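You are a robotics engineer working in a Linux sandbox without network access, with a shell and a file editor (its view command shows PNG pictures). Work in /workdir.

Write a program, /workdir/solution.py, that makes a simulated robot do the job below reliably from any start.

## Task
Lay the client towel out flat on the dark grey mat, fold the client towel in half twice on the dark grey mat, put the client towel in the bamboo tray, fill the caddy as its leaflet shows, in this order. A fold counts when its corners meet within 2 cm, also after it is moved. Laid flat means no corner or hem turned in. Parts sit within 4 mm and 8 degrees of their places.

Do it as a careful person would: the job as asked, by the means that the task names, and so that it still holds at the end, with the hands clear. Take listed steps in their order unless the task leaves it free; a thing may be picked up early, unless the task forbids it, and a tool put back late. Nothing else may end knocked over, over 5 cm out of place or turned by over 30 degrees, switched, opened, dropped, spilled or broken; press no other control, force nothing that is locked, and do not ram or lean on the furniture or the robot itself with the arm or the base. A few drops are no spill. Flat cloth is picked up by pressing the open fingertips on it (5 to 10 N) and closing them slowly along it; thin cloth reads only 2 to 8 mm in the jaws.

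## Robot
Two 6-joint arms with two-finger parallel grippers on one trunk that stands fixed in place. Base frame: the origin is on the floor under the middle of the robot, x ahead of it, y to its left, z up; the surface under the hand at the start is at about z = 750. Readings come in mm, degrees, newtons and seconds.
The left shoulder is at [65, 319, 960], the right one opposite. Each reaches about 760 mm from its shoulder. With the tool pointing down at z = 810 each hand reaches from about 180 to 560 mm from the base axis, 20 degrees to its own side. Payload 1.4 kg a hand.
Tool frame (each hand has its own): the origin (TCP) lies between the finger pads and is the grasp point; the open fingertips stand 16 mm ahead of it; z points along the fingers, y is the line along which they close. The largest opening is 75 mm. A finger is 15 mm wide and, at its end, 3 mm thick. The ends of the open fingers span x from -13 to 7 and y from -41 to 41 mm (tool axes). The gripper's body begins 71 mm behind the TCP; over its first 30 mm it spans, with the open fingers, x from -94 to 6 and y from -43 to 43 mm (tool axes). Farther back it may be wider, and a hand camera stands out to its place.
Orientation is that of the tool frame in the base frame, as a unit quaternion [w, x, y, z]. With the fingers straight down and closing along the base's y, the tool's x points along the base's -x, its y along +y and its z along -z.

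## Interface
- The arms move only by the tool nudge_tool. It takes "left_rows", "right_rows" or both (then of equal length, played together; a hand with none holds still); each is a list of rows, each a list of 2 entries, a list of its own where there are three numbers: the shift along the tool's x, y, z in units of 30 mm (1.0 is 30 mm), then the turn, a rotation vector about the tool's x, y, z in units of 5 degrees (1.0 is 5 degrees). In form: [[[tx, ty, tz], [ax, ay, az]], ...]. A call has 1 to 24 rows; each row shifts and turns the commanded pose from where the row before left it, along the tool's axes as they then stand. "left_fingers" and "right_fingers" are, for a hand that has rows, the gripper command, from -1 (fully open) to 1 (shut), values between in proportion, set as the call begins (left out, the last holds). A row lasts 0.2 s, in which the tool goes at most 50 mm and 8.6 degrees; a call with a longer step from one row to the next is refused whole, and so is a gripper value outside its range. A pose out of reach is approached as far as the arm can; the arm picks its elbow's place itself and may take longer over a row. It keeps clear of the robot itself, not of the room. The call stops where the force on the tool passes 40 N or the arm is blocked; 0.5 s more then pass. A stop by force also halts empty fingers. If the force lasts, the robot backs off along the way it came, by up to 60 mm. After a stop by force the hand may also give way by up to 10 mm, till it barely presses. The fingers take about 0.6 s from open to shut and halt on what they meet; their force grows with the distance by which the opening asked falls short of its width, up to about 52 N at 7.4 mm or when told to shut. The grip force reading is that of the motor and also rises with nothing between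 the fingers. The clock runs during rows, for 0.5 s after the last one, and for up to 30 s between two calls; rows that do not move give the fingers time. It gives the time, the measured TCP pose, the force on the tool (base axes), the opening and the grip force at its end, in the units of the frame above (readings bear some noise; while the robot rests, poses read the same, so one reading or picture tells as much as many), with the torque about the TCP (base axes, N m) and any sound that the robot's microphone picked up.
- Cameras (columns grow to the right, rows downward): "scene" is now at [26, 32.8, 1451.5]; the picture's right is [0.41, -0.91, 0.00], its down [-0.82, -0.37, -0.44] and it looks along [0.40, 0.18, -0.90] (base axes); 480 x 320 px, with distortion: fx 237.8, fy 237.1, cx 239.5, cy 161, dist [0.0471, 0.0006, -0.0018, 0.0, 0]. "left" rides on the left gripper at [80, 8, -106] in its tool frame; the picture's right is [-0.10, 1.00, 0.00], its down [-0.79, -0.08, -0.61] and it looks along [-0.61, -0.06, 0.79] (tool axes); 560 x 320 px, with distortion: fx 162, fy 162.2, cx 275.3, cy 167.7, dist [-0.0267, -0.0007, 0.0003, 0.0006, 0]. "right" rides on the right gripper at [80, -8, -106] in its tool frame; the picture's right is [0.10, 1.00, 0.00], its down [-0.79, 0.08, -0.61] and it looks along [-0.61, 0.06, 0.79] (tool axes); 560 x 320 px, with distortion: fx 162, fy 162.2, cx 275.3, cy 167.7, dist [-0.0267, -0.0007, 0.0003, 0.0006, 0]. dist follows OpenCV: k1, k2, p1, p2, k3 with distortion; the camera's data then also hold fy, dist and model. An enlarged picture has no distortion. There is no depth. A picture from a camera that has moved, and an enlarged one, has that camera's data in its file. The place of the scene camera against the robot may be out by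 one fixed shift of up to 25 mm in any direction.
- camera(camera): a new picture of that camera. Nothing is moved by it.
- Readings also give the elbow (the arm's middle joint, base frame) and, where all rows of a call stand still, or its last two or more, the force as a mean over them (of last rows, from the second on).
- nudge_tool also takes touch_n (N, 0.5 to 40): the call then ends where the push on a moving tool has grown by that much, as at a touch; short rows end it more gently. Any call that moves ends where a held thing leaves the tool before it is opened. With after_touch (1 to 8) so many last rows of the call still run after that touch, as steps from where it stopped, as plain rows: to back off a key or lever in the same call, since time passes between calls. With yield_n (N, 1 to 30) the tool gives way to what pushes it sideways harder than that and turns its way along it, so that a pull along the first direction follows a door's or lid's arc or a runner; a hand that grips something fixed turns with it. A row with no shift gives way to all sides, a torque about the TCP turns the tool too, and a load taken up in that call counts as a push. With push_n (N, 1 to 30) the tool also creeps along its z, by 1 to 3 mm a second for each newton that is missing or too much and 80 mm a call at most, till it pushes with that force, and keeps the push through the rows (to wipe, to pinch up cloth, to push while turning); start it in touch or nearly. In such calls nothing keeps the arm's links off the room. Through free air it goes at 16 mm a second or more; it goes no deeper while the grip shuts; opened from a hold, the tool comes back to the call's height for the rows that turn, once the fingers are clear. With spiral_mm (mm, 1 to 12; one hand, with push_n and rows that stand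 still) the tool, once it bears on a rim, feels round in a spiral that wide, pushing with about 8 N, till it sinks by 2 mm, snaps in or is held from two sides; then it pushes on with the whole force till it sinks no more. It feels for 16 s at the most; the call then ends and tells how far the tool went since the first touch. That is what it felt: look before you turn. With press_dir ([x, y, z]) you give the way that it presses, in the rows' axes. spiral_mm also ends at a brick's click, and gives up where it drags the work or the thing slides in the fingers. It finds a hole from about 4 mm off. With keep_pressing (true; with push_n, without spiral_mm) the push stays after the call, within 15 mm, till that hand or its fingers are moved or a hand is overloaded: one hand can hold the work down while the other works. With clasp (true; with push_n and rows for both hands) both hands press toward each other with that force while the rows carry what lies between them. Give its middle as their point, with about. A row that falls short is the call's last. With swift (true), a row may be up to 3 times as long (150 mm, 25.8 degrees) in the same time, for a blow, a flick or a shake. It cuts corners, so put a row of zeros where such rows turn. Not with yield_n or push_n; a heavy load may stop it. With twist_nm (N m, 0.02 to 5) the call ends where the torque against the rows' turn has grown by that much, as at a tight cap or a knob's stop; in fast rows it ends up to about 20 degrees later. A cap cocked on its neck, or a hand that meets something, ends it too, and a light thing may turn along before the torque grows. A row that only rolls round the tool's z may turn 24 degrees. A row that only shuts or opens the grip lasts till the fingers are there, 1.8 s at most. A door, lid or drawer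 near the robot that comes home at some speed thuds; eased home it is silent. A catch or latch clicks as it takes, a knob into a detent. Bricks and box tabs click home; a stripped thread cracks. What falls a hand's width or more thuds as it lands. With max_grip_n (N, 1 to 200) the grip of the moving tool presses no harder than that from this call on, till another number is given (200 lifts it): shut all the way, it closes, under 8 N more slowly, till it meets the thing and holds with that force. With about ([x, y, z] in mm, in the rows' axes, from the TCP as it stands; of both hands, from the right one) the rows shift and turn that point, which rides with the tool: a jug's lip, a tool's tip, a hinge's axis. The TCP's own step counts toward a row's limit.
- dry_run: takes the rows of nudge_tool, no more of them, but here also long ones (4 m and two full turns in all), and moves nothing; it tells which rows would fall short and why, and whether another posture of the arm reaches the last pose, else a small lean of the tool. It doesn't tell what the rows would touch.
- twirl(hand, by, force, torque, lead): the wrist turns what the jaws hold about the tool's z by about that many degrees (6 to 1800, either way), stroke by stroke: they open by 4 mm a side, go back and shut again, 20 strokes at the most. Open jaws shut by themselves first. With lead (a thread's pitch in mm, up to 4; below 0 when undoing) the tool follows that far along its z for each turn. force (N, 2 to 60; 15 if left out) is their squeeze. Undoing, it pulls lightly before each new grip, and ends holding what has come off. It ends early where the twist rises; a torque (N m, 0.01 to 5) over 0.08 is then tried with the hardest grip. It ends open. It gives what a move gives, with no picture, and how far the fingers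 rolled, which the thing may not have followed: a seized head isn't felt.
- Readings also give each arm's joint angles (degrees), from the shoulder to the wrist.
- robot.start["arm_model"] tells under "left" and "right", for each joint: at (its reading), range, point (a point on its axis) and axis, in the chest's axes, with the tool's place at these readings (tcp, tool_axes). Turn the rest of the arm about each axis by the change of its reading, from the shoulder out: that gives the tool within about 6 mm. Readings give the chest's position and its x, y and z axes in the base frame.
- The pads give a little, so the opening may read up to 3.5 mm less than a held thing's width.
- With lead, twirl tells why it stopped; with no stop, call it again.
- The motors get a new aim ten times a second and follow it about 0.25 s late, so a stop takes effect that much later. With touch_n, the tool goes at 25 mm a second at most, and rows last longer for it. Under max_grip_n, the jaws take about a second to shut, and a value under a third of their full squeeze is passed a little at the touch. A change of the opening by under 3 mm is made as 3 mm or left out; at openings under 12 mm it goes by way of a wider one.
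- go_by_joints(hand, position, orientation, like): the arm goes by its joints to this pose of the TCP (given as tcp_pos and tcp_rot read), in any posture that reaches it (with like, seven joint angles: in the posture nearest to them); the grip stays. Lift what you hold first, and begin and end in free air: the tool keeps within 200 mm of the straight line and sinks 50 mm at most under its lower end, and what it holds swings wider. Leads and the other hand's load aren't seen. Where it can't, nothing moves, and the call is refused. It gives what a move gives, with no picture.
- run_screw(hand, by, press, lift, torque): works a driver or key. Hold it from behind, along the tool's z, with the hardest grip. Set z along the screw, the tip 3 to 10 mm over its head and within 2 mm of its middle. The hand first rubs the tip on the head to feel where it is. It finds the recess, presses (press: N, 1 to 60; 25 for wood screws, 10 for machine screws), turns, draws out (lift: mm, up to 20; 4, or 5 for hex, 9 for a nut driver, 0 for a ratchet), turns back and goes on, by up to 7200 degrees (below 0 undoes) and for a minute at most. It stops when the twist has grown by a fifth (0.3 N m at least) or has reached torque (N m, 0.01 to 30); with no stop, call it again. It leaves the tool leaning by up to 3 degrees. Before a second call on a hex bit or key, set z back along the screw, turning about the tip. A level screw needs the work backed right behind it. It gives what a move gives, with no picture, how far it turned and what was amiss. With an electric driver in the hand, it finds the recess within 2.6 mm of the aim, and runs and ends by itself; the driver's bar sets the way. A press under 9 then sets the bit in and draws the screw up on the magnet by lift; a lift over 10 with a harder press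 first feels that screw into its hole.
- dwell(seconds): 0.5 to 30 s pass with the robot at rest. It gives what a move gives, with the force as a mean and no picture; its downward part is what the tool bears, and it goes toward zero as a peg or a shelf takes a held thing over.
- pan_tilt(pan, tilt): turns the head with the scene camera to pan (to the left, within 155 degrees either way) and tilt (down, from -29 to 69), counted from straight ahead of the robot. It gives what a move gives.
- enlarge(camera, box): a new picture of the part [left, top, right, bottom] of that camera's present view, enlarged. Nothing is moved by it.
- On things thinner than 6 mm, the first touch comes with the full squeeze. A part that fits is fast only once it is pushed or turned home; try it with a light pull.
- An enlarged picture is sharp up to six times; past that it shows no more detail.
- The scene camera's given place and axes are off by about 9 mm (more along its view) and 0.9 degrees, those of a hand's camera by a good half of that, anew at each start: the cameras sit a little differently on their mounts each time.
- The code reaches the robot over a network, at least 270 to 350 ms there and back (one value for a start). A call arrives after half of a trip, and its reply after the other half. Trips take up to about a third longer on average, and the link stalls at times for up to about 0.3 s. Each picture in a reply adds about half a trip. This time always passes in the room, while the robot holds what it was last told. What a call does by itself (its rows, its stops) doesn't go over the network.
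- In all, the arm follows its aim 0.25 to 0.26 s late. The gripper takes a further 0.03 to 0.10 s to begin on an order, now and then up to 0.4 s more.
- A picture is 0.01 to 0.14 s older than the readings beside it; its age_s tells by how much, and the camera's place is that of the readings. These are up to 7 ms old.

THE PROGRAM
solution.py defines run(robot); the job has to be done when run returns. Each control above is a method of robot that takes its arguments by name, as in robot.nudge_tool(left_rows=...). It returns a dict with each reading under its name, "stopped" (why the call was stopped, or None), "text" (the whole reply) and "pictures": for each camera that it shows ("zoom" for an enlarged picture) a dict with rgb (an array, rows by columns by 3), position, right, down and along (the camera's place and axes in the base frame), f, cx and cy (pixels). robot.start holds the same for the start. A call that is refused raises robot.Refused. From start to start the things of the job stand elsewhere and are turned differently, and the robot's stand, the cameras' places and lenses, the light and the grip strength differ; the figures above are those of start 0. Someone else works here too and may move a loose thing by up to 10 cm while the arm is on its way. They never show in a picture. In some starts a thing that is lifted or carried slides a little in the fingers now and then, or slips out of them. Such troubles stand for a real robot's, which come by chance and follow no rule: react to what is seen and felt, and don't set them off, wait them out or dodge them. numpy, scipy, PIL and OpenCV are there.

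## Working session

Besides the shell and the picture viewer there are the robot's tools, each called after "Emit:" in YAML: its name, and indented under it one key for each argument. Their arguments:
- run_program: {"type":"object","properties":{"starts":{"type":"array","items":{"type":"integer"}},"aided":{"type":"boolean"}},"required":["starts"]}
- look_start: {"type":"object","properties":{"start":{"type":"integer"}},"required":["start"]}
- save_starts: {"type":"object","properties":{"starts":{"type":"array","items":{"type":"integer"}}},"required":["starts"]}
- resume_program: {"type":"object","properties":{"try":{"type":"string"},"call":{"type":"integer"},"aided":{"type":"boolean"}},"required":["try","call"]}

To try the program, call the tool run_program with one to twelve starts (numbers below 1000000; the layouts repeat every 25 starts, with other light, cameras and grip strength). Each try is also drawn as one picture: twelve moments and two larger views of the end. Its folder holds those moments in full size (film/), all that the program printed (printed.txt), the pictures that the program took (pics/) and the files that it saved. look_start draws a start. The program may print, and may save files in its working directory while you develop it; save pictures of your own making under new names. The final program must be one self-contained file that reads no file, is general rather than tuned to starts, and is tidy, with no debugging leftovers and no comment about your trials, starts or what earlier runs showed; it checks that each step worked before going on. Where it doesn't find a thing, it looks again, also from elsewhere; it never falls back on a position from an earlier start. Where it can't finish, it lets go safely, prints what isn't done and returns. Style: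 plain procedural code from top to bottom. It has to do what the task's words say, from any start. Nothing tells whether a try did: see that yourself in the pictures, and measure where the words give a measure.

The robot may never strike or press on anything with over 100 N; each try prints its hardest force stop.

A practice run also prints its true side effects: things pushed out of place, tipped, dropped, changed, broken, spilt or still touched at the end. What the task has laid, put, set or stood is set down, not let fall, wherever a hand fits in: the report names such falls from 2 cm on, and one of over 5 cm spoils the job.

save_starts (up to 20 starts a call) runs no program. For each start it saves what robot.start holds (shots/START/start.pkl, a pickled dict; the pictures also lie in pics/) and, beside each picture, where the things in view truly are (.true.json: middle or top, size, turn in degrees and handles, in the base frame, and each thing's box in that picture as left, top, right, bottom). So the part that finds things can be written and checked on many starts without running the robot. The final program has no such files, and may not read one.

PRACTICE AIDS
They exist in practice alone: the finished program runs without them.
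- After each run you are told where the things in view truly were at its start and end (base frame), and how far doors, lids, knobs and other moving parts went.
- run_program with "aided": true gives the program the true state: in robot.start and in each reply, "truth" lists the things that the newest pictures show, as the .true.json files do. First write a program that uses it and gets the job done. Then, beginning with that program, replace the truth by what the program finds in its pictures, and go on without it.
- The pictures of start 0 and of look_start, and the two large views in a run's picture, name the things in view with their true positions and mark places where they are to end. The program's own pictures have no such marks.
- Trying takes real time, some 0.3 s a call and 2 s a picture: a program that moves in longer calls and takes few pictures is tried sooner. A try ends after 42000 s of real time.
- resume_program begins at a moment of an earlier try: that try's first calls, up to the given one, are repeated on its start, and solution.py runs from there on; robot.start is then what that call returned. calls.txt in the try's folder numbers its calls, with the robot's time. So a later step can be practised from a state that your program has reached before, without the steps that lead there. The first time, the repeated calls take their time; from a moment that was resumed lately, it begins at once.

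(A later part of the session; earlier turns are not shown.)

```bash
cd /workdir && cat src/p1_core.py src/p3_motion.py
```

```text
"""Spread and fold the client towel, lay it in the tray, then fill the manicure caddy.

Lengths are in mm, angles in degrees, poses are 4 x 4 matrices. The "world" frame is the base frame as fixed by
the mat in the scene camera. The arms' readings differ from it; that difference is learnt from the hand cameras.
"""
from itertools import combinations

import cv2
import numpy as np
from scipy.ndimage import gaussian_filter1d, maximum_filter1d, minimum_filter1d
from scipy.optimize import least_squares
from scipy.spatial.transform import Rotation

TABLE_Z = 750.0
BOARD_Z = 758.0
TRAY_Z = 763.5  # where its rounded rim shows as an edge
CADDY_Z = 782.0
HOLE_Z = 764.0
TRAVEL_Z = 900.0
CARRY_Z = 935.0
MAT_SIZE = (390, 470)
TRAY_SIZE = (270, 220)
BOARD_SIZE = (320, 200)
CADDY_SIZE = (184, 98)
HOLE_RADIUS = 15.4
HOLES = np.array([[-69, 24], [-23, 24], [23, 24], [69, 24], [-50, -24], [0, -24], [50, -24]], float)

SIDE = {"left": 1, "right": -1}
JOINT_RANGE = np.array([[-148, 173], [-88, 118], [2, 175], [-88, 88], [2, 178], [-118, 118]], float)
UPPER_ARM, FOREARM, WRIST_LINK = 264.0, 252.3, 74.1
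FINGER = ((16, -8, 3), (-15, -30, 9), (-42, -52, 18), (-71, -94, 30))  # along the tool: z, rear edge x, thickness
GRIPPER_BODY = np.array([[x, y, z] for x, z, half in ((-94, -71, 45), (6, -71, 45), (-120, -155, 40), (103, -101, 19)) for y in (-half, half)])
UP = np.array([0.0, 0.0, 1.0])

S = {}  # all that is known about the robot and the room


class Failed(Exception):
    """A step could not be done."""


# ---------------------------------------------------------------- geometry

def unit(v):
    v = np.asarray(v, float)
    return v / (np.linalg.norm(v, axis=-1, keepdims=True) + 1e-12)


def length(v):
    return np.linalg.norm(v, axis=-1)


def heading(v):
    return np.degrees(np.arctan2(v[1], v[0]))


def direction(angle):
    return np.array([np.cos(np.radians(angle)), np.sin(np.radians(angle))])


def wrap(angle):
    return (angle + 180) % 360 - 180


def at_height(xy, z):
    xy = np.asarray(xy, float)[..., :2]
    return np.concatenate([xy, np.full(xy.shape[:-1] + (1,), float(z))], -1)


def turn(vector):
    return cv2.Rodrigues(np.radians(np.asarray(vector, float)))[0]


def turn_vector(R):
    return Rotation.from_matrix(R).as_rotvec(degrees=True)


def pose(position, R=None):
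    T = np.eye(4)
    T[:3, 3] = position
    if R is not None:
        T[:3, :3] = R
    return T


def flat_pose(place, z):
    return pose([place[0], place[1], z], turn([0, 0, place[2]]))


def tool_pose(position, yaw, pitch=0.0, roll=0.0):
    """Fingers down and the camera facing along yaw; pitch swings the fingertips forward."""
    return pose(position, turn([0, 0, yaw]) @ np.diag([-1.0, 1, -1]) @ turn([0, -pitch, 0]) @ turn([roll, 0, 0]))


def apply(T, points):
    return np.asarray(points, float) @ T[:3, :3].T + T[:3, 3]


def shifted(T, by):
    return pose(T[:3, 3] + by, T[:3, :3])


def offset(T, change):
    """T shifted by change[:3] and turned about its own origin by change[3:], both in the base's axes."""
    return pose(T[:3, 3] + change[:3], turn(change[3:6]) @ T[:3, :3])


def difference(A, B):
    """The change that takes A to B."""
    return np.r_[B[:3, 3] - A[:3, 3], turn_vector(B[:3, :3] @ A[:3, :3].T)]


# ---------------------------------------------------------------- the arms and the errors of their readings

def solve_arm(hand, T):
    """Joint angles for a tool pose, the room left to their limits (negative: out of reach) and the links' frames."""
    side, R = SIDE[hand], T[:3, :3]
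    foot = np.array([60.0, 300 * side, 960])
    wrist = T[:3, 3] - R @ [44.3, 0, 166.3]
    out = unit((wrist - foot) * [1, 1, 0])
    across = np.array([-out[1], out[0], 0])
    link = unit(R[:, 2] - across * (R[:, 2] @ across))
    link_angle = np.arctan2(link @ out, link[2]) % (2 * np.pi)
    level = out * link[2] - UP * (link @ out)
    shoulder, knuckle = foot + 20 * out, wrist - WRIST_LINK * link
    span = length(knuckle - shoulder)
    bend = np.arccos(np.clip((span ** 2 - UPPER_ARM ** 2 - FOREARM ** 2) / (2 * UPPER_ARM * FOREARM), -1, 1))
    lean = (np.arctan2((knuckle - shoulder) @ out, (knuckle - shoulder)[2])
            - np.arctan2(FOREARM * np.sin(bend), UPPER_ARM + FOREARM * np.cos(bend)))
    swing = np.arccos(np.clip(-side * R[:, 2] @ across, -1, 1))
    spin = side * np.arctan2(level @ R[:, 1], level @ R[:, 0])
    joints = np.degrees([-side * np.arctan2(out[1], out[0]), lean, bend, link_angle - lean - bend, swing, spin])
    joints += [0, 0, 13.76, -13.76, 0, 0]
    room = min((joints - JOINT_RANGE[:, 0]).min(), (JOINT_RANGE[:, 1] - joints).min(), UPPER_ARM + FOREARM - span)
    elbow = shoulder + UPPER_ARM * (out * np.sin(lean) + UP * np.cos(lean))
    frames = [(foot, np.array([[1.0, 0, 0], [0, 0, -1], [0, 1, 0]]))]
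    for origin, angle in ((shoulder, 0), (elbow, lean), (knuckle, lean + bend)):
        frames.append((origin, np.c_[out, across, UP] @ turn([0, np.degrees(angle), 0])))
    frames += [(wrist, np.c_[link, level, across]), (wrist, R[:, [1, 2, 0]])]
    return joints, room, frames


def error_terms(hand, T):
    """How a typical flaw of each link would displace the tool at the read pose T (each joint turns about y)."""
    joints, _, frames = solve_arm(hand, T)
    blocks = []
    for (origin, R), shift, tilt, zero in zip(frames, (20, 3, 3, 3, 2, 2), (1, .5, .5, .5, .5, .8), (2, 1.5, 1.5, 3, 2, 2)):
        axes = R * [tilt, zero, tilt]
        lever = np.radians(np.cross(axes.T, T[:3, 3] - origin).T)
        blocks.append(np.block([[R * shift, lever], [np.zeros((3, 3)), axes]]))
    return joints, np.hstack(blocks)


def error_covariance(a, b):
    nearness = np.exp(-0.5 * np.sum(((a[0] - b[0]) / [30, 30, 40, 40, 40, 90]) ** 2))
    play = np.array([.6, .6, .4, .12, .12, .15]) * (a is b)
    return a[1] @ b[1].T + np.diag(nearness * np.array([2, 2, 2, .25, .25, .25]) ** 2 + play ** 2)


def learn_error(hand, T, weights, values):
    """Add a sighting: at the read pose T, weights @ error = values, with noise of unit size."""
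    seen = S["sightings"][hand]
    seen.append((error_terms(hand, T), weights, values))
    K = np.block([[wa @ error_covariance(a, b) @ wb.T for b, wb, _ in seen] for a, wa, _ in seen])
    S["error_fit"][hand] = np.linalg.inv(K + np.eye(len(K))), np.concatenate([v for _, _, v in seen])


def expected_error(hand, T):
    """Mean and covariance of the change from the read pose T to the pose in the world."""
    here, seen = error_terms(hand, T), S["sightings"][hand]
    if not seen:
        return np.zeros(6), error_covariance(here, here)
    inverse, values = S["error_fit"][hand]
    k = np.hstack([error_covariance(here, there) @ weights.T for there, weights, _ in seen])
    gain = k @ inverse
    return gain @ values, error_covariance(here, here) - gain @ k.T


def to_world(hand, T):
    return offset(T, expected_error(hand, T)[0])


def to_reading(hand, T):
    guess = offset(T, -expected_error(hand, T)[0])
    return offset(T, -expected_error(hand, guess)[0])


def read_pose(hand):
    w, x, y, z = S["reply"][hand + "_tcp_rot"]
    return pose(S["reply"][hand + "_tcp_pos"], Rotation.from_quat([x, y, z, w]).as_matrix())


def hand_pose(hand):
    return to_world(hand, read_pose(hand))


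def opening(hand):
    return S["reply"][hand + "_width"]


# ---------------------------------------------------------------- moving the arms

def act(control, **arguments):
    try:
        reply = getattr(S["robot"], control)(**arguments)
    except S["robot"].Refused as refusal:
        raise Failed("a call was refused: %s" % refusal)
    if "left_tcp_pos" in reply:
        S["reply"] = reply
    record(control, arguments, reply)  # dev
    return reply


def outward(hand, position):
    """The heading from an arm's foot to a position."""
    return heading(np.asarray(position)[:2] - [60, 300 * SIDE[hand]])


def leaning_pose(point, yaw, lean=(0, 0), ahead=0.0):
    """The tool turned to yaw, its fingertips swung towards the vector lean; point lies ahead of the TCP."""
    R = turn([lean[1], -lean[0], 0]) @ tool_pose(UP, yaw)[:3, :3]
    return pose(point - ahead * R[:, 2], R)


def yaw_and_lean(hand, T):
    """The reverse of leaning_pose, with the yaw counted as the wrist has to turn."""
    lean = unit(T[:2, 2]) * np.degrees(np.arccos(np.clip(-T[2, 2], -1, 1)))
    out = outward(hand, T[:3, 3])
    return np.r_[out + wrap(heading(-turn([-lean[1], lean[0], 0]) @ T[:3, 0]) - out), lean]


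def blend(hand, A, B, share):
    angles = (1 - share) * yaw_and_lean(hand, A) + share * yaw_and_lean(hand, B)
    return leaning_pose((1 - share) * A[:3, 3] + share * B[:3, 3], angles[0], angles[1:])


def in_reach(hand, T, margin=3.0):
    return solve_arm(hand, to_reading(hand, T))[1] > margin


def lean_until(hand, T, good):
    """T, leaning outward about the fingertips as far as it takes to become good."""
    yaw, *lean = yaw_and_lean(hand, T)
    tip = apply(T, [0, 0, 16])
    out = outward(hand, tip)
    for extra in range(85):
        T = leaning_pose(tip, np.clip(yaw, out - 125 + extra, out + 125 - extra), lean + extra * direction(out), 16)
        if good(T):
            return T
    raise Failed("the %s arm cannot reach that far" % hand)


def eased(hand, T):
    error = expected_error(hand, T)[0]
    return lean_until(hand, T, lambda P: solve_arm(hand, offset(P, -error))[1] > 3)


def plan_rows(ways, step, soft):
    """The commanded poses, row by row, that take the hands through their commanded poses together."""
    aims = {hand: [S["aim"][hand]] for hand in ways}
    for stations in zip(*ways.values()):
        legs = {hand: (aims[hand][-1], T) for hand, T in zip(ways, stations)}
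        count = int(max(max(length(B[:3, 3] - A[:3, 3]) / step, length(yaw_and_lean(hand, B) - yaw_and_lean(hand, A)) / 5.5)
                        for hand, (A, B) in legs.items())) + 1
        for hand, (A, B) in legs.items():
            aims[hand] += [lean_until(hand, blend(hand, A, B, (k + 1) / count), lambda T: solve_arm(hand, T)[1] > -0.5)
                           for k in range(count)]
    while soft and max(length(poses[-1][:3, 3] - poses[-2][:3, 3]) for poses in aims.values()) > 0.8:
        for hand, poses in aims.items():
            poses.insert(-1, blend(hand, poses[-2], poses[-1], 0.5))
    return aims


def move(paths, step=30, hold=0, width=None, soft=False, **options):
    """Take one or both hands through poses in the world, if soft with a slow end. Returns whether they met a touch."""
    paths = {hand: path if isinstance(path, list) else [path] for hand, path in paths.items()}
    if min(apply(T, GRIPPER_BODY)[:, 2].min() for path in paths.values() for T in path) < TABLE_Z + 3:
        raise Failed("the gripper's body would meet the table")
    ways = {hand: [offset(to_reading(hand, T), S["trim"][hand]) for T in path] for hand, path in paths.items()}
    aims = {hand: poses + poses[-1:] * hold for hand, poses in plan_rows(ways, step, soft).items()}
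    for _ in range(12):
        arguments, played = dict(options), min(25, *map(len, aims.values())) - 1
        if played == 0:
            return False
        for hand, poses in aims.items():
            steps = [np.linalg.inv(A) @ B for A, B in zip(poses, poses[1:played + 1])]
            arguments[hand + "_rows"] = [[(D[:3, 3] / 30).tolist(), (turn_vector(D[:3, :3]) / 5).tolist()] for D in steps]
            if width is not None:
                arguments[hand + "_fingers"] = float(1 - width / 37.5)
        reply = act("nudge_tool", **arguments)
        for hand, poses in aims.items():
            S["aim"][hand], S["goal"][hand] = poses[played], paths[hand][-1]
        if reply["stopped"] or "push_n" in options or "out of reach" in reply["text"]:
            reached = max([follow_stop(hand, poses[:played + 1]) for hand, poses in aims.items()])
            played = min(played, reached + 1) if "out of reach" in reply["text"] else played
        if reply["stopped"]:
            if "as much as was asked" not in reply["stopped"] and "spiral_mm" not in options:
                raise Failed("a move was stopped: " + reply["stopped"])
            return True
        aims = plan_rows({hand: poses[played + 1:] for hand, poses in aims.items()}, step + 5, False)
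    raise Failed("an arm cannot follow its way")


def follow_stop(hand, aims):
    """Work out where the commanded pose has ended up when a call did not simply play its rows. Gives the row it got to."""
    here = read_pose(hand)
    row, near = min(((k + round(share), blend(hand, aims[k], aims[k + 1], share)) for k in reversed(range(len(aims) - 1))
                     for share in (1, .75, .5, .25, 0)), key=lambda option: length(difference(option[1], here)))
    S["aim"][hand] = shifted(near, UP * (here[2, 3] - near[2, 3]))
    S["goal"][hand] = to_world(hand, offset(S["aim"][hand], -S["trim"][hand]))
    S["adrift"][hand] = True
    return row


def shift(hands, by, **options):
    return move({hand: shifted(S["goal"][hand], by) for hand in hands}, **options)


def settle(hands, tolerance=1.5, tries=3):
    """Trim the commands until the soft joints have really brought the hands to their goals."""
    for _ in range(tries):
        misses = {hand: difference(hand_pose(hand), S["goal"][hand]) for hand in hands}
        off = [hand for hand in hands if length(misses[hand][:3]) > tolerance or length(misses[hand][3:]) > 1.5 * tolerance]
        if not off:
            return
        for hand in off:
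            S["trim"][hand] = np.clip(S["trim"][hand] + 0.9 * misses[hand], -TRIM_LIMIT, TRIM_LIMIT)
        shift(off, 0, hold=1)


def steady(hand):
    """Give a far stretched arm time to stop swinging."""
    for _ in range(3 if S["reply"][hand + "_joint angles"][3] < 72 else 0):
        before = read_pose(hand)
        act("dwell", seconds=0.5)
        if length(difference(before, read_pose(hand))[:3]) < 0.4:
            return
        note("      swinging", difference(before, read_pose(hand))[:3], S["reply"][hand + "_joint angles"])  # dev


def come_down(hand, T, point, tolerance):
    """Bring a point of the tool exactly to its place. The same run-in is repeated, so that friction acts the same each time."""
    for gain in (1, 0.7, 0.5, 0):
        if S["goal"][hand][2, 3] < T[2, 3] + 8:
            move({hand: shifted(T, 12 * UP)}, step=7)
        move({hand: [shifted(T, z * UP) for z in (8, 4, 0)]}, step=14, soft=True)
        steady(hand)
        miss = apply(T, point) - apply(hand_pose(hand), point)
        note("   come", -miss, true_miss())  # dev
        if length(miss * [1, 1, 0.5]) < tolerance:
            return
        if length(miss) > 14:
            raise Failed("something is in the %s hand's way" % hand)
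        S["trim"][hand] = np.clip(S["trim"][hand] + gain * difference(hand_pose(hand), T), -TRIM_LIMIT, TRIM_LIMIT)


def travel(hand, T, width=None, z=TRAVEL_Z):
    """Bring a hand to a pose over everything that stands on the table: up, across and down."""
    start = S["goal"][hand]
    S["trim"][hand] = np.zeros(6)
    if start[2, 3] < z - 1:
        move({hand: raised(hand, start, z)})
    if S["adrift"][hand]:
        x, y, z, w = Rotation.from_matrix(S["aim"][hand][:3, :3]).as_quat()
        act("go_by_joints", hand=hand, position=S["aim"][hand][:3, 3].tolist(), orientation=[w, x, y, z],
            like=S["reply"][hand + "_joint angles"])
        S["adrift"][hand] = False
    start, above = S["goal"][hand], raised(hand, T, z)
    foot, path = np.array([60, 300 * SIDE[hand]]), []
    for share in np.linspace(0, 1, 2 + int(abs(outward(hand, above[:3, 3]) - outward(hand, start[:3, 3])) / 25))[1:]:
        angle, radius = ((1 - share) * a + share * b for a, b in ([outward(hand, P[:3, 3]) for P in (start, above)],
                                                                  [length(P[:2, 3] - foot) for P in (start, above)]))
        path.append(blend(hand, start, above, share))
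        path[-1][:2, 3] = foot + radius * direction(angle)
    move({hand: [eased(hand, P) for P in path + [T]]}, step=42, width=width, soft=True)


def raised(hand, T, z):
    return eased(hand, shifted(T, UP * max(0, z - T[2, 3])))


def drawn_back(T, z):
    """T drawn back along the fingers to a height, so that the hand's camera has T's place in view."""
    rise = max(0, z - T[2, 3])
    back = -T[:2, 2] * rise / max(-T[2, 2], 0.3)
    return shifted(T, at_height(unit(back) * min(length(back), 70), rise))


def park(hands=("right", "left")):
    """Take the hands out of the scene camera's view of the table."""
    for hand in hands:
        if length(difference(S["goal"][hand], PARKED[hand])) > 5:
            travel(hand, PARKED[hand])


TRIM_LIMIT = np.array([15, 15, 15, 3, 3, 3])
PARKED = {"left": tool_pose([60, 620, 980], 90), "right": tool_pose([290, -330, 980], 0)}


# ---------------------------------------------------------------- looking

def look(camera):
    if camera != "scene":
        steady(camera)
    view = prepare(camera, act("camera", camera=camera)["pictures"][camera])
    keep(view)  # dev
    return view


def zoom(view, points, least=0):
    """An enlarged picture of the part of a view that holds the points."""
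    size = np.array(view["rgb"].shape[1::-1])
    pixels = np.clip(project(view, np.reshape(points, (-1, 3))), 0, size)
    half = size / 2 * np.clip(max((np.ptp(pixels, axis=0) / size).max(), least / size[0]), 1 / 6, 1)
    middle = np.clip((pixels.min(0) + pixels.max(0)) / 2, half, size - half)
    reply = act("enlarge", camera=view["camera"], box=[int(v) for v in np.r_[middle - half, middle + half]])
    close = prepare(view["camera"], reply["pictures"]["zoom"])
    keep(close)  # dev
    return close


def box_around(name, margin):
    points, _, z = RIMS[name]
    return apply(flat_pose(S[name], z), at_height(SQUARE * (points[:, :2].max(0) + margin), 0))


SQUARE = np.array([[-1.0, -1], [1, -1], [1, 1], [-1, 1]])


def survey_table():
    """Find the mat, the tray and the caddy with the scene camera, and correct that camera by them."""
    park()
    for pan, tilt in ((32, 56), (24, 52), (40, 58), (30, 62)):
        act("pan_tilt", pan=pan, tilt=tilt)
        view, scores = look("scene"), []
        for name, yaws, cell, band in (("mat", range(-10, 11), 3, 8), ("tray", range(-90, 90, 3), 3, 6),
                                       ("caddy", range(-180, 180, 4), 2.5, 5)):
            S[name], score = search_flat(view, name, yaws, cell, band)
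            scores.append(score)
        note("survey", S["mat"], S["tray"], S["caddy"], np.array(scores) * 100)  # dev
        if min(scores) > 0.2 and fit_scene_camera([zoom(view, box_around(name, 25)) for name in ("mat", "tray", "caddy")]):
            map_regions(prepare("scene", view))
            return
    raise Failed("the mat, the tray and the caddy were not all found")


def find_again(view, name):
    """Follow the tray or the caddy to where it now stands, with the scene camera."""
    place, score = search_flat(view, name, S[name][2] + np.arange(-60, 61, 4), 2.5, 5)
    note("again", name, S[name], place, score)  # dev
    if score < 0.15:
        raise Failed("the %s is not in sight" % name)
    S[name] = place
    close = zoom(view, box_around(name, 25))
    S[name] = place + fit_edges([close], lambda change: (close["pose"], {name: place + change}),
                                np.diag([5.0, 5, 3]) ** 2, (9, 6, 4, 3))[0]


def calibrate_hand(hand, stations):
    """Take pictures from several poses over the mat to learn the camera's seat and the arm's errors."""
    views, changes = [], []
    for x, y, z, yaw, pitch in stations:
        travel(hand, tool_pose([x, y, z], yaw, pitch), width=75)
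        views.append(look(hand))
        changes.append(fit_camera_mount(zoom(views[-1], hand_pose(hand)[:3, 3], least=170), opening(hand)))
    changes = np.array([change for change in changes if change is not None])
    if len(changes) == 0:
        raise Failed("the %s hand's fingertips do not show" % hand)
    agreeing = max((changes[length(changes - change) < 3] for change in changes), key=len)
    S["mount"][hand] = offset(S["given_mount"][hand], np.median(agreeing, 0))
    views.sort(key=lambda view: -fit_hand(view)[0])
    if sum(locate_hand(view) for view in views) < 150:
        raise Failed("the %s hand could not be located" % hand)
```

```bash
cd /workdir && cat src/p4_grip.py src/p7_parts.py src/p9_main.py; cat dev/hooks.py dev/g1.py dev/r.py dev/build.sh dev/gl.sh
```

```text
# ---------------------------------------------------------------- room for the gripper

def gripper_points(width):
    """Points all over the fingers, the gripper's body, its camera and the wrist, in the tool's frame."""
    levels, backs, thicknesses = np.array(FINGER, float)[::-1].T
    points = [[x, sign * (width / 2 + y), z] for z in range(16, -72, -8) for sign in (1, -1)
              for x in np.linspace(7, np.interp(z, levels, backs), 3 + (16 - z) // 12) for y in (0, np.interp(z, levels, thicknesses))]
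    points += [[x, y, z] for x in range(-94, 7, 20) for y in range(-45, 46, 18) for z in (-71, -100, -130)]
    points += [[x, y, z] for x, z in ((50, -120), (77, -108), (90, -101), (103, -116)) for y in (-19, 0, 19)]
    points += [[*(80 * direction(angle) - [44, 0]), z] for angle in range(0, 360, 20) for z in (-155, -225)]
    return np.array(points)


def obstacles(but=()):
    """All that a hand must not touch, apart from the table: boxes (pose, half sizes), cylinders (pose, radius and half height)."""
    solids = [("stand", pose([S["stand"], 0, 800]), [168, 420, 93]),
              ("board", flat_pose(S["board"], BOARD_Z - 8), [BOARD_SIZE[0] / 2, BOARD_SIZE[1] / 2, 8]),
              ("caddy", flat_pose(S["caddy"], CADDY_Z - 16), [CADDY_SIZE[0] / 2, CADDY_SIZE[1] / 2, 16])]
    for side in np.array([[1, 0], [-1, 0], [0, 1], [0, -1]]):
        middle = at_height(side * TRAY_SIZE / 2 - 3 * side, 0)
        solids.append(("tray", flat_pose(S["tray"], TABLE_Z + 10) @ pose(middle), [*np.where(side, 3, np.divide(TRAY_SIZE, 2)), 10]))
    for name, T in S["parts"].items():
        heights, radii = PROFILES[PARTS[name][0]]
        for low, high, radius in ((0, heights[4], radii[:4].max()), (heights[4], heights[-1], radii[4:].max())):
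            solids.append((name, T @ pose(UP * (low + high) / 2), [radius, (high - low) / 2]))
    if S["heap"] is not None:
        middle, size, angle = cv2.minAreaRect(S["heap"].astype(np.float32))
        solids.append(("towel", flat_pose([*middle, angle], TABLE_Z), [size[0] / 2 - 10, size[1] / 2 - 10, 60]))
    return [(T, half) for name, T, half in solids if name not in but]


def clearance(points, solids):
    """The least distance of the points from the solids, negative inside."""
    least = np.inf
    for T, half in solids:
        local = (points - T[:3, 3]) @ T[:3, :3]
        gap = abs(local if len(half) == 3 else np.stack([length(local[..., :2]), local[..., 2]], -1)) - half
        least = np.minimum(least, (length(np.maximum(gap, 0)) + np.minimum(gap.max(-1), 0)).min(-1))
    return least

# ---------------------------------------------------------------- handling the caddy's parts

GRIP_HEIGHTS = {"bottle": (58, 29), "tube": (64, 46), "brush": (62, 26)}  # near the top, and near the middle
UPRIGHT_SLANTS = [20, 25, 15, 30, 10, 35, 40, 0, 45, 50]
RAISING_SLANTS = [-45, 55, -50, 50, -40, 60]
LYING_SLANTS = [90, -90, 100, -100, 80, -80, 110, -110, 70, -70, 120, -120, 60, -60, 130, -130]
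PAD = 7.0  # how far ahead of the TCP a part's axis is held


def grip_width(name, height):
    """The opening with which the fingers come down round a part."""
    heights, radii = PROFILES[PARTS[name][0]]
    return 2 * np.interp(np.arange(height - 12, height + 20), heights, radii).max() + 16


def grip_pose(T, height, slant, spin):
    """The tool on a part at the pose T: slant is the angle from the part's axis, spin the side from which it comes."""
    return T @ leaning_pose(UP * height, spin, slant * direction(spin), PAD)


def best_grip(name, T, height, slant):
    """The cost and the spin of the best grip of one kind on a part at the pose T; the cost is infinite if there is none."""
    points, solids = gripper_points(grip_width(name, height)), obstacles([name])
    middle = apply(T, UP * height)
    error = expected_error("left", leaning_pose(middle, outward("left", middle), 30 * direction(outward("left", middle))))[0]
    options = [(np.inf, 0)]
    for spin in range(0, 360, 10):
        G = grip_pose(T, height, slant, spin)
        hand = apply(G, points)
        if hand[:, 2].min() < TABLE_Z or hand[points[:, 2] < -60, 2].min() < BOARD_Z + 6:
            continue
        room = min(solve_arm("left", offset(shifted(G, lift * UP), -error))[1] for lift in (-5, 45))
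        if room > 5 and length(hand[:, :2] - [60, 300]).min() > 90:
            gap = clearance(hand, solids)
            if gap > 1.5:
                twist = abs(wrap(yaw_and_lean("left", G)[0] - outward("left", middle)))
                options.append((80 / min(room, 40) + 60 / min(gap, 15) + twist / 60 + 30 * abs(G[2, 1]), spin))
    return min(options)


def plan_transfer(name, goals, height, slants):
    """A grip that serves both where a part is and at the first possible goal, with the tool's pose at either end."""
    picks = {slant: best_grip(name, S["parts"][name], height, slant) for slant in slants}
    picks = {slant: pick for slant, pick in picks.items() if pick[0] < np.inf}
    for goal in goals if picks else []:
        places = {slant: best_grip(name, goal, height, slant) for slant in picks}
        slant = min(picks, key=lambda slant: picks[slant][0] + places[slant][0] + 0.3 * slants.index(slant))
        if places[slant][0] < np.inf:
            return {"height": height, "slant": slant, "goal": goal, "take": grip_pose(S["parts"][name], height, slant, picks[slant][1]),
                    "put": grip_pose(goal, height, slant, places[slant][1])}
    return None


def free_spots(name, least_y):
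    """Level places left of a line where there is room for a part, the roomiest and handiest first."""
    spots = grid((215, least_y), (500, S["mat"][1] + 520), 15)
    gaps = clearance(at_height(spots, TABLE_Z + 15)[:, None], obstacles([name, "board"]))
    from_edge = beyond_edge("board", BOARD_SIZE, spots)
    costs = abs(length(spots - [60, 300]) - 350) / 6 + abs(spots[:, 1] - S["mat"][1] - 60) / 20 - np.minimum(gaps, 110)
    chosen = []
    for k in np.argsort(costs):
        if len(chosen) < 6 and gaps[k] > 30 and abs(from_edge[k]) > 25 and all(length(spots[k] - spot) > 40 for spot in chosen):
            chosen.append(spots[k])
    return chosen


def lying_goals(name, spots):
    """Poses in which a part can be laid down so that it can then be stood up."""
    for spot in spots:
        for yaw in outward("left", spot) + np.array([-105, 105, -90, 90, -135, 135, 180, -60, 60]):
            T = resting_pose(name, spot, 90, yaw)
            if clearance(part_points(name, T), obstacles([name])) > 10 and any(
                    best_grip(name, T, GRIP_HEIGHTS[PARTS[name][0]][1], slant)[0] < 30 for slant in RAISING_SLANTS):
                yield T


def plan_step(name, goals):
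    """The next transfer that brings a part nearer to standing at one of the goals: stand it up, or turn it so that it can be."""
    top, middle = GRIP_HEIGHTS[PARTS[name][0]]
    spots = free_spots(name, S["mat"][1] - 100)
    standing = [resting_pose(name, spot) for spot in spots]
    if S["parts"][name][2, 2] > 0.95:
        return plan_transfer(name, goals, top, UPRIGHT_SLANTS) or plan_transfer(name, standing, top, UPRIGHT_SLANTS)
    return (plan_transfer(name, [goal for goal in goals if goal[2, 3] < HOLE_Z] + standing, middle, RAISING_SLANTS)
            or plan_transfer(name, lying_goals(name, spots), middle, LYING_SLANTS))


def measure_held(name, view):
    """Find where a part really sits in the fingers, from a picture of the left hand's camera."""
    if opening("left") < 8:
        raise Failed("the %s has slipped out of the fingers" % name)
    view = zoom(view, [part_points(name, shifted(hand_pose("left") @ S["held"], -slide * UP), 10) for slide in (0, 20)])
    view["image"], tool, held = view["bare"], to_world("left", view["reading"]), S["held"]
    scale = pixels_per_mm(view, apply(tool @ held, UP * 20))

    def setting(change):
        pads = pose(UP * PAD)
        return view["pose"], {name: tool @ offset(pads, change) @ np.linalg.inv(pads) @ held}

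    def oddness(change):
        return length(change[..., :3]) / 150 + np.minimum(abs(change[..., 4]) / 50, 0.1)

    def refined(change):
        reaches = [max(3, round(mm * scale)) for mm in (3, 2, 1.2, 0.8)]
        change = change + fit_edges([view], lambda more: setting(change + more), np.diag([1.5, 1.5, 1.5, 1, 1, 1]) ** 2, reaches)[0]
        T = setting(change)[1][name]
        return match_part(view, sharp, name, T, np.zeros((1, 3)))[0] - oddness(change), T

    rough, sharp = (part_cues(view, name, slack * scale, shaded=True) for slack in (1.2, 0.6))
    tries, shifts = [], np.insert(grid((-6, -4), (7, 5), 2), 1, 0, 1)
    for slide in range(0, 25, 8):
        for swing in range(-36, 37, 3):
            change = np.r_[-slide * tool[2, :3] * [1, 0, 1], 0, swing, 0]
            changes = change + np.c_[shifts, 0 * shifts]
            scores = match_part(view, rough, name, setting(change)[1][name], shifts @ tool[:3, :3].T) - oddness(changes)
            tries.append((scores.max(), changes[np.argmax(scores)]))
    tries.sort(key=lambda match: -match[0])
    score, T = best_of([refined(change) for _, change in [(0, np.zeros(6))] + tries[:4]])
    note("   held", difference(held, np.linalg.inv(tool) @ T), "w", opening("left")); tp("   held", name, T, score); save_part("held", view, name, T)  # dev
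    if score > 0.35:
        S["held"] = np.linalg.inv(tool) @ T


def sight_caddy(view, least):
    """Correct the caddy's place by a picture of the left hand. Gives what takes the world's places to the hand's."""
    view = zoom(view, box_around("caddy", 8))
    covariance = np.diag([0, 0, 0, 0, 0, 0, 3.0, 3, 2]) ** 2
    covariance[:6, :6] = expected_error("left", view["reading"])[1]
    tool = to_world("left", view["reading"])

    def setting(change):
        return offset(tool, change) @ S["mount"]["left"], {"caddy": S["caddy"] + change[6:]}

    change, _, counts = fit_edges([view], setting, covariance, (14, 9, 6, 4, 3))
    note("   caddy", change, counts)  # dev
    if counts["caddy"] < least:
        raise Failed("the caddy is not where it was")
    S["caddy"] = S["caddy"] + change[6:]
    save("caddy", dict(view, pose=setting(change)[0]), apply(frame_of("caddy", S["caddy"]), RIMS["caddy"][0][::3]))  # dev
    return tool @ np.linalg.inv(offset(tool, change))


def aligned(G, goal):
    """The tool pose nearest to G that puts the held part on its goal."""
    axis = (G @ S["held"])[:3, 2]
    R = turn(unit(np.cross(axis, goal[:3, 2])) * np.degrees(np.arccos(min(1, axis @ goal[:3, 2])))) @ G[:3, :3]
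    return pose(goal[:3, 3] - R @ S["held"][:3, 3], R)


def take_part(name, plan):
    """Close the fingers on a part and lift it. Its pose in the tool's frame is kept as "held"."""
    G, height = plan["take"], plan["height"]
    move({"left": [raised("left", G, 865), shifted(G, 40 * UP)]}, width=grip_width(name, height))
    come_down("left", shifted(G, 28 * UP), UP * PAD, 2.5)
    if move({"left": G}, step=5, soft=True, touch_n=12) and length(difference(G, hand_pose("left"))[:3]) > 6:
        raise Failed("the fingers met something on their way to the " + name)
    shift(["left"], 0, hold=6, width=0, max_grip_n=20 if name == "hand cream" else 40)
    note("grip", name, yaw_and_lean("left", G), difference(G, hand_pose("left")), "w", opening("left"))  # dev
    if not -8 < opening("left") - (grip_width(name, height) - 16) < 4:
        raise Failed("the fingers did not get hold of the " + name)
    S["held"] = np.linalg.inv(hand_pose("left")) @ S["parts"].pop(name)
    S["held"][1, 3] -= apply(S["held"], UP * height)[1]
    shift(["left"], 45 * UP, step=10)


def lower_into_hole(P, feel):
    """Lower the held part, if asked feeling round for the hole when it meets the rim. Returns whether the tool got down to P."""
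    for height in (13, 8, -1.5):
        shift(["left"], min(0, P[2, 3] + height - S["goal"]["left"][2, 3]) * UP, step=2.5)
        miss = (hand_pose("left") @ S["held"] - P @ S["held"])[:3, 3]
        note("   lowered", height, miss, S["reply"]["left_ft_force"], true_miss())  # dev
        if miss[2] > max(height, 2) + 3.5 and feel:
            shift(["left"], 0, hold=3, push_n=6, spiral_mm=6, press_dir=(-hand_pose("left")[2, :3]).tolist())
            return lower_into_hole(P, False)
        if miss[2] > max(height, 2) + 3.5 or length(miss[:2]) > 15:
            return False
    return True


def release_part(name, T):
    shift(["left"], 0, hold=2, width=opening("left") + 16)
    S["parts"][name], S["held"] = T, None
    shift(["left"], 45 * UP, step=10)


def set_down(name, goal, G):
    travel("left", drawn_back(G, 915), z=CARRY_Z)
    view = look("left")
    locate_hand(view)
    measure_held(name, view)
    P = aligned(G, goal)
    move({"left": [raised("left", P, 915), shifted(P, 25 * UP)]})
    come_down("left", shifted(P, 7 * UP), S["held"][:3, 3], 4)
    move({"left": shifted(P, -3 * UP)}, step=2.5)
    release_part(name, goal)


def set_in_hole(name, G):
    move({"left": raised("left", S["goal"]["left"], CARRY_Z)})
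    for nudge, feel in ((0, False), (0, False), (-2.5, False), (2.5, False), (0, True)):
        travel("left", drawn_back(G, 920), z=920)
        view = look("left")
        locate_hand(view)
        measure_held(name, view)
        P = aligned(G, sight_caddy(view, 30) @ hole_pose(name))
        move({"left": [raised("left", P, 920), shifted(P, 45 * UP)]}, step=20)
        come_down("left", shifted(P, 30 * UP), S["held"][:3, 3], 3)
        view = look("left")
        measure_held(name, view)
        P = shifted(aligned(G, sight_caddy(view, 10) @ hole_pose(name)), nudge * unit(at_height(P[:3, 0], 0)))
        come_down("left", shifted(P, 21.5 * UP), S["held"][:3, 3], 1)
        if lower_into_hole(P, feel):
            release_part(name, hole_pose(name))
            if not sits_in_hole(zoom(look("left"), part_points(name, hole_pose(name), 15)), name):
                raise Failed("the %s does not stand in its hole" % name)
            return
    raise Failed("the %s did not go into its hole" % name)


def advance_part(name, goals):
    """Look at a part from near by and make one transfer with it. Returns whether it has reached one of the goals."""
    DEV["part"] = name  # dev
    plan, middle = plan_step(name, goals), middle_of(name)
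    out = outward("left", middle)
    travel("left", drawn_back(plan["take"] if plan else leaning_pose(middle, out, 25 * direction(out)), 895), width=75)
    T = sight_part(name, S["parts"][name])
    if T is None:
        raise Failed("the %s is not where it was" % name)
    S["parts"][name], earlier = T, plan
    plan = plan_step(name, goals)
    if plan is None:
        raise Failed("there is no room to grip the " + name)
    note("plan", name, plan["height"], plan["slant"], yaw_and_lean("left", plan["take"]), plan["goal"][:3, 3], plan["goal"][:3, 2], yaw_and_lean("left", plan["put"]))  # dev
    if earlier is None or length(difference(earlier["take"], plan["take"])) > 25:
        travel("left", drawn_back(plan["take"], 895))
        locate_hand(look("left"))
    take_part(name, plan)
    try:
        if plan["goal"][2, 3] == HOLE_Z:
            set_in_hole(name, plan["put"])
        else:
            set_down(name, plan["goal"], plan["put"])
    except Failed:
        if S["held"] is not None and opening("left") > 8:
            goal = resting_pose(name, free_spots(name, S["mat"][1] - 100)[0], 0 if plan["goal"][2, 2] > 0.5 else 90, heading(plan["goal"][:3, 2]))
            set_down(name, goal, grip_pose(goal, plan["height"], plan["slant"], best_grip(name, goal, plan["height"], plan["slant"])[1]))
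        raise
    return any(plan["goal"] is goal for goal in goals)


def back_off(trouble):
    """After a mishap: open the hands where they are and raise them."""
    print("Looking again, because", trouble)
    note("TROUBLE", trouble)  # dev
    S["held"] = None
    for hand in SIDE:
        if S["goal"][hand][2, 3] < TRAVEL_Z or opening(hand) < 35:
            shift([hand], 0, hold=2, width=min(75, opening(hand) + 16))
            move({hand: raised(hand, S["goal"][hand], TRAVEL_Z)}, step=15)


def fill_caddy():
    mishaps = dict.fromkeys(PARTS, 0)
    for _ in range(14):
        find_parts()
        if len(S["placed"]) == len(PARTS):
            return
        for name in sorted(set(S["parts"]) - S["placed"], key=lambda name: (mishaps[name] // 2, list(PARTS).index(name))):
            try:
                if not any(advance_part(name, [hole_pose(name)]) for _ in range(5)):
                    raise Failed("the %s could not be brought to the caddy" % name)
                result(name)  # dev
            except Failed as trouble:
                mishaps[name] += 1
                back_off(trouble)
                break
    raise Failed("not in the caddy: " + ", ".join(name for name in PARTS if name not in S["placed"]))


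def clear_mat():
    """Stand the parts that are on the mat, where the towel would sweep over them, out of its way."""
    for _ in range(5):
        find_parts()
        S["heap"] = towel_outline(look("scene"), TABLE_Z + 20)
        names = [name for name in S["parts"] if middle_of(name)[1] < S["mat"][1] + (235 if S["parts"][name][2, 2] > 0.95 else 265)]
        if not names:
            break
        try:
            for name in names:
                for _ in range(4):
                    if advance_part(name, [resting_pose(name, spot) for spot in free_spots(name, S["mat"][1] + 310)]):
                        break
        except Failed as trouble:
            back_off(trouble)
    S["heap"] = None

# ---------------------------------------------------------------- the job

def begin(robot):
    S.clear()
    S.update(robot=robot, reply=robot.start, white={}, scene_fix=np.eye(4), error_fit={}, parts={}, placed=set(), held=None, heap=None)
    for key in ("sightings", "given_mount", "mount", "aim", "goal", "trim", "adrift"):
        S[key] = {}
    for hand in SIDE:
        S["aim"][hand] = S["goal"][hand] = read_pose(hand)
        S["mount"][hand] = S["given_mount"][hand] = np.linalg.inv(read_pose(hand)) @ given_pose(robot.start["pictures"][hand])
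        S["sightings"][hand], S["trim"][hand], S["adrift"][hand] = [], np.zeros(6), True


def get_bearings():
    survey_table()
    y = S["mat"][1]
    calibrate_hand("left", [(300, y + 50, 920, 0, 0), (380, y + 300, 930, 35, 0), (480, y, 900, 0, 15),
                            (380, y + 80, 900, -70, 0), (380, y - 80, 900, 60, 0)])
    park()
    calibrate_hand("right", [(330, -400, 930, 0, 0), (300, -20, 920, 20, 0), (280, 110, 900, 20, 10), (330, 130, 900, 90, 25)])
    S["stand"] = np.mean([expected_error(hand, tool_pose([280, 200 * side, 800], 0))[0][0] for hand, side in SIDE.items()])
    park()

# ================================================================ dev hooks
import pickle, time, os, traceback
np.set_printoptions(precision=1, suppress=True, linewidth=200, legacy='1.25')
DEV = dict(calls=0, truth={}, t0=time.time())
def note(*a):
    a = [round(float(x), 2) if isinstance(x, (float, np.floating)) else x for x in a]
    with open('log.txt', 'a') as f: print('%d|%.0fs' % (DEV['calls'], S['reply']['time']), *a, file=f)
    if a and isinstance(a[0], str) and a[0] == 'TROUBLE':
        DEV['troubles'] = DEV.get('troubles', 0) + 1
        if DEV['troubles'] > DEV.get('limit', 5): raise RuntimeError('too many troubles')
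def record(control, arguments, reply):
    DEV['calls'] += 1
    for t in reply.get('truth') or []: DEV['truth'][t['name']] = t
    extra = [l for l in reply['text'].split('\n') if l and not l.startswith(('time', 'left', 'right', 'chest', 'head', 'stopped', 'stops so', 'scene', 'zoom', 'picture'))]
    if control not in ('camera', 'enlarge') and extra: note('TEXT', control, str(extra)[:300])
    if 'out of reach' in reply['text']: note('SHORT', [l[:250] for l in reply['text'].split('\n') if 'out of reach' in l])
    if reply.get('stopped') and 'as much as was asked' not in reply['stopped']: note('STOP', reply['stopped'][:200])
def keep(view):
    os.makedirs('v', exist_ok=True)
    view['id'] = DEV['calls']
    pickle.dump(dict(view={k: v for k, v in view.items() if k not in ('image', 'bare')}, truth=DEV['truth'], S=small_state()), open('v/%d.pkl' % DEV['calls'], 'wb'))
def small_state():
    s = {k: v for k, v in S.items() if k not in ('robot', 'error_fit')}
    s['reply'] = {k: v for k, v in S['reply'].items() if k != 'pictures'}
    return s
def checkpoint(name):
    act('dwell', seconds=0.5)
    pickle.dump((small_state(), S['error_fit'], DEV), open('cp_%s.pkl' % name, 'wb')); note('CHECKPOINT', name, 'wall', int(time.time() - DEV['t0']))
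def restore(robot, name):
    import glob
    best = None
    for f in glob.glob('/workdir/runs/*/cp_%s.pkl' % name):
        s, fit, d = pickle.load(open(f, 'rb'))
        e = sum(np.abs(np.subtract(s['reply'][k], robot.start[k])).sum() for k in ('left_tcp_pos', 'right_tcp_pos', 'time'))
        if best is None or e < best[0]: best = e, s, fit, d, f
    S.update(best[1], robot=robot, error_fit=best[2], reply=robot.start); DEV.update(best[3], t0=time.time()); note('restored', best[4], best[0])
    if 'stand' not in S: S["stand"] = np.mean([expected_error(hand, tool_pose([280, 200 * side, 800], 0))[0][0] for hand, side in SIDE.items()])
def true_frame():
    return flat_pose(S['mat'], 0) @ np.linalg.inv(flat_pose(DEV['truth']['dark grey mat']['top'][:2] + [0], 0))
def true_corners():
    return apply(true_frame(), DEV['truth']['client towel']['own_corners'])
def tw(tag):
    if 'client towel' in DEV['truth']:
        C = true_corners()
        note('TOWEL', tag, C.round().astype(int).tolist(), 'open', DEV['truth']['client towel']['lies_open'], 'top', DEV['truth']['client towel']['top_z'], 'sides', length((C - np.roll(C, -1, 0))[:, :2]).round())
def save(tag, view, pts=None):
    m = np.ascontiguousarray(view['rgb'][..., ::-1])
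    if pts is not None:
        for k, u in enumerate(project(view, at_height(np.reshape(pts, (-1, np.shape(pts)[-1])), 753) if np.shape(pts)[-1] == 2 else np.reshape(pts, (-1, 3)))):
            cv2.circle(m, (int(u[0]), int(u[1])), 2, (0, 0, 255))
    cv2.imwrite('s_%03d_%s.png' % (DEV['calls'], tag), m)
TN = {'base coat': 'base coat bottle', 'cherry polish': 'cherry polish bottle', 'top coat': 'top coat bottle', 'nail prep': 'nail prep bottle', 'brush': 'nail dusting brush', 'hand cream': 'hand cream tube', 'oil': 'small oil bottle'}
def tp(tag, name, T, score=0):
    m = apply(T, UP * height_of(name) / 2); t = DEV['truth'].get(TN[name])
    note(tag, name, score, m, 'tilt %.1f yaw %.0f' % (np.degrees(np.arccos(min(1, T[2, 2]))), heading(T[:3, 2])), *(['| err', m - apply(true_frame(), t['centre']), t['tilt']] if t else []))
def save_part(tag, view, name, T):
    save(tag, view, apply(T, silhouette(name, apply(np.linalg.inv(T), view["pose"][:3, 3]))[0][::8]))
def result(name):
    t = DEV['truth']
    if t:
        act('camera', camera='left'); c = t['manicure caddy']
        note('RESULT', name, np.array(t[TN[name]]['centre']) - apply(flat_pose(c['centre'][:2] + [S['caddy'][2]], 0), at_height(HOLES[PARTS[name][3]], 0)) - UP * height_of(name) / 2, t[TN[name]]['tilt'], c['centre'])
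def true_miss():
    t = DEV['truth']; name = DEV.get('part')
    if not t or not name or S.get('held') is None: return ''
    return '| true %s %s' % (np.array(t[TN[name]]['centre']) - apply(flat_pose(t['manicure caddy']['centre'][:2] + [S['caddy'][2]], HOLE_Z), at_height(HOLES[PARTS[name][3]], 0)) - (hand_pose('left') @ S['held'])[:3, 2] * height_of(name) / 2, t[TN[name]]['tilt'])
def restore_view(robot, run, i):
    d = pickle.load(open('/workdir/runs/%s/v/%d.pkl' % (run, i), 'rb'))
    S.update(dict(placed=set(), held=None, parts={}, heap=None)); S.update(d['S'], robot=robot, error_fit={}); DEV.update(calls=i, truth=d['truth'])
    for h in SIDE:
        if S['sightings'][h]:
            last = S['sightings'][h]; K = np.block([[wa @ error_covariance(a, b) @ wb.T for b, wb, _ in last] for a, wa, _ in last])
            S['error_fit'][h] = np.linalg.inv(K + np.eye(len(K))), np.concatenate([v for _, _, v in last])

def gaps(tag):
    act('camera', camera='scene'); C = true_corners()
    if 'order' in DEV:
        C = C[DEV['order']]  # layers 1..4
        note('GAPS', tag, C[0].round(), (C[1] - C[0])[:2].round(), (C[2] - C[3])[:2].round(), (C[3] - C[0])[:2].round(), 'z', C[:, 2] - 750, 'max', max(length((a - b)[:2]) for a in C for b in C).round())
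def hv(tag, *hands):
    for h in hands: save(tag + h, look(h))
def close_ups(tag, t, z):
    c = corners_of(t['outline'])[0] + 20; box = at_height(c + 55 * SQUARE, z)
    if tag == 'k2': save(tag + 's', zoom(look('scene'), box))
    note('FRAME', tag, *frame_around(t['outline']))
    travel('right', aloft('right', c - 25, 75, 45), width=75); v = look('right'); locate_hand(v); save(tag + 'h', zoom(v, box)); park()
def cycle(k):
    m = spread_towel(); C = true_corners()[:, :2]
    nr, fr, fl, nl = np.argmax(C @ direction(np.array([-135, -45, 45, 135])), 0); DEV['order'] = [fr, nr, nl, fl]
    note('MID', m.ravel(), (m - [(C[nr] + C[fr]) / 2, (C[nl] + C[fl]) / 2]).ravel()); checkpoint('flat%d' % k)
    fold_lengthwise(m); park(); t = see_towel('fold1', 757); gaps('fold1'); note('FRAME fold1', *frame_around(t['outline'])); checkpoint('strip%d' % k)
    fold_crosswise(t); park(); t = see_towel('fold2', 762); gaps('fold2'); close_ups('k2', t, 765); checkpoint('stack%d' % k)
    load_tray(t); travel('right', tool_pose(at_height(S['tray'], 950), 0)); t = see_towel('tray', 766, 'right'); gaps('tray'); note('TRAY', S['tray']); close_ups('k3', t, 768)
    shake_out(t)
def watch(tag, y=330):
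    v = look('right'); save(tag, zoom(v, [at_height([380, y] + 125 * SQUARE, z) for z in (750, 850)]))
def page(strip, aside, tail, up, down, over=-3, pics=True, width=70):
    start, yaw = end_of(strip, -1, aside); way = direction(yaw + 90)
    pinch('left', aloft('left', start + (width / 2 + tail) * way, 0, yaw), width); gaps('f2pinched'); hv('pp', 'left')
    move({'left': [aloft('left', start + far * way, height, yaw) for far, height in up]}, step=14)
    end, yaw = end_of(see_towel('mid', TABLE_Z + 7, 'left'), 1, aside); way = direction(yaw + 90); note('ENDS', start, end, yaw, opening('left')); over -= tail + width - 75
    for short, height in down:
        move({'left': aloft('left', end + (over - short) * way, height, yaw)}, step=14, soft=height < 40)
        if pics: hv('d%d' % short, 'left'); gaps('d%d' % short)
    settle(['left'], 2)
    shift(['left'], at_height(32 * way, 0), step=11, width=75, hold=2); hv('op', 'left')
    shift(['left'], at_height(45 * way, 4), step=8)
    park(); t = see_towel('fold2', 762); gaps('fold2'); return t

def run(robot):
    restore(robot, 'flat1'); DEV['order'] = DEV['order'][::-1]
    try:
        t = see_towel('state'); c = corners_of(t['outline']); m = (c[[1, 2]] + c[[0, 3]]) / 2; DEV['side'] = -110
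        fold_lengthwise(m); park(); t = see_towel('fold1', 757); gaps('fold1'); checkpoint('strip2')
        t = page(t, 62, 8, ((45, 40), (85, 100), (150, 122)), ((195, 122), (135, 100), (95, 62), (80, 30)))
        slide_stack(t, (S['tray'][0], S['tray'][1] + 320)); park(); see_towel('slid', 762); gaps('slid'); checkpoint('stack2')
    except Exception:
        note(traceback.format_exc()[-600:])
#!/bin/bash
# usage: dev/build.sh experiment.py
cd /workdir; cat src/p*.py dev/hooks.py "$@" > solution.py; python3 -m py_compile solution.py
#!/bin/bash
cd /workdir; dev/lg.sh $1 "${2:-GAPS\|TROUBLE\|Error\|SHORT\|STOP\|s   [a-z] }" ${3:-170} | sed 's/  */ /g; s/\[ /[/g; s/\. / /g; s/\.\]/]/g; s/^\([0-9]*\)|[0-9]*s /\1 /; s/GAPS //; s/\.0$//; s/-0 /0 /g'
```

```bash
cd /workdir && ls runs/043_start0 runs/043_start0/v | head -80; cat runs/043_start0/printed.txt | tail -30
```

```text
runs/043_start0:
calls.txt
cp_stack2.pkl
cp_strip2.pkl
film
film.png
log.txt
pics
printed.txt
s_253_state.png
s_277_sheet.png
s_291_fold1.png
s_303_ppleft.png
s_306_mid.png
s_308_d195left.png
s_311_d135left.png
s_314_d95left.png
s_317_d80left.png
s_322_opleft.png
s_328_fold2.png
s_338_slid.png
solution.py
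v

runs/043_start0/v:
252.pkl
253.pkl
257.pkl
267.pkl
276.pkl
277.pkl
290.pkl
291.pkl
296.pkl
303.pkl
305.pkl
306.pkl
308.pkl
311.pkl
314.pkl
317.pkl
322.pkl
327.pkl
328.pkl
337.pkl
338.pkl
```

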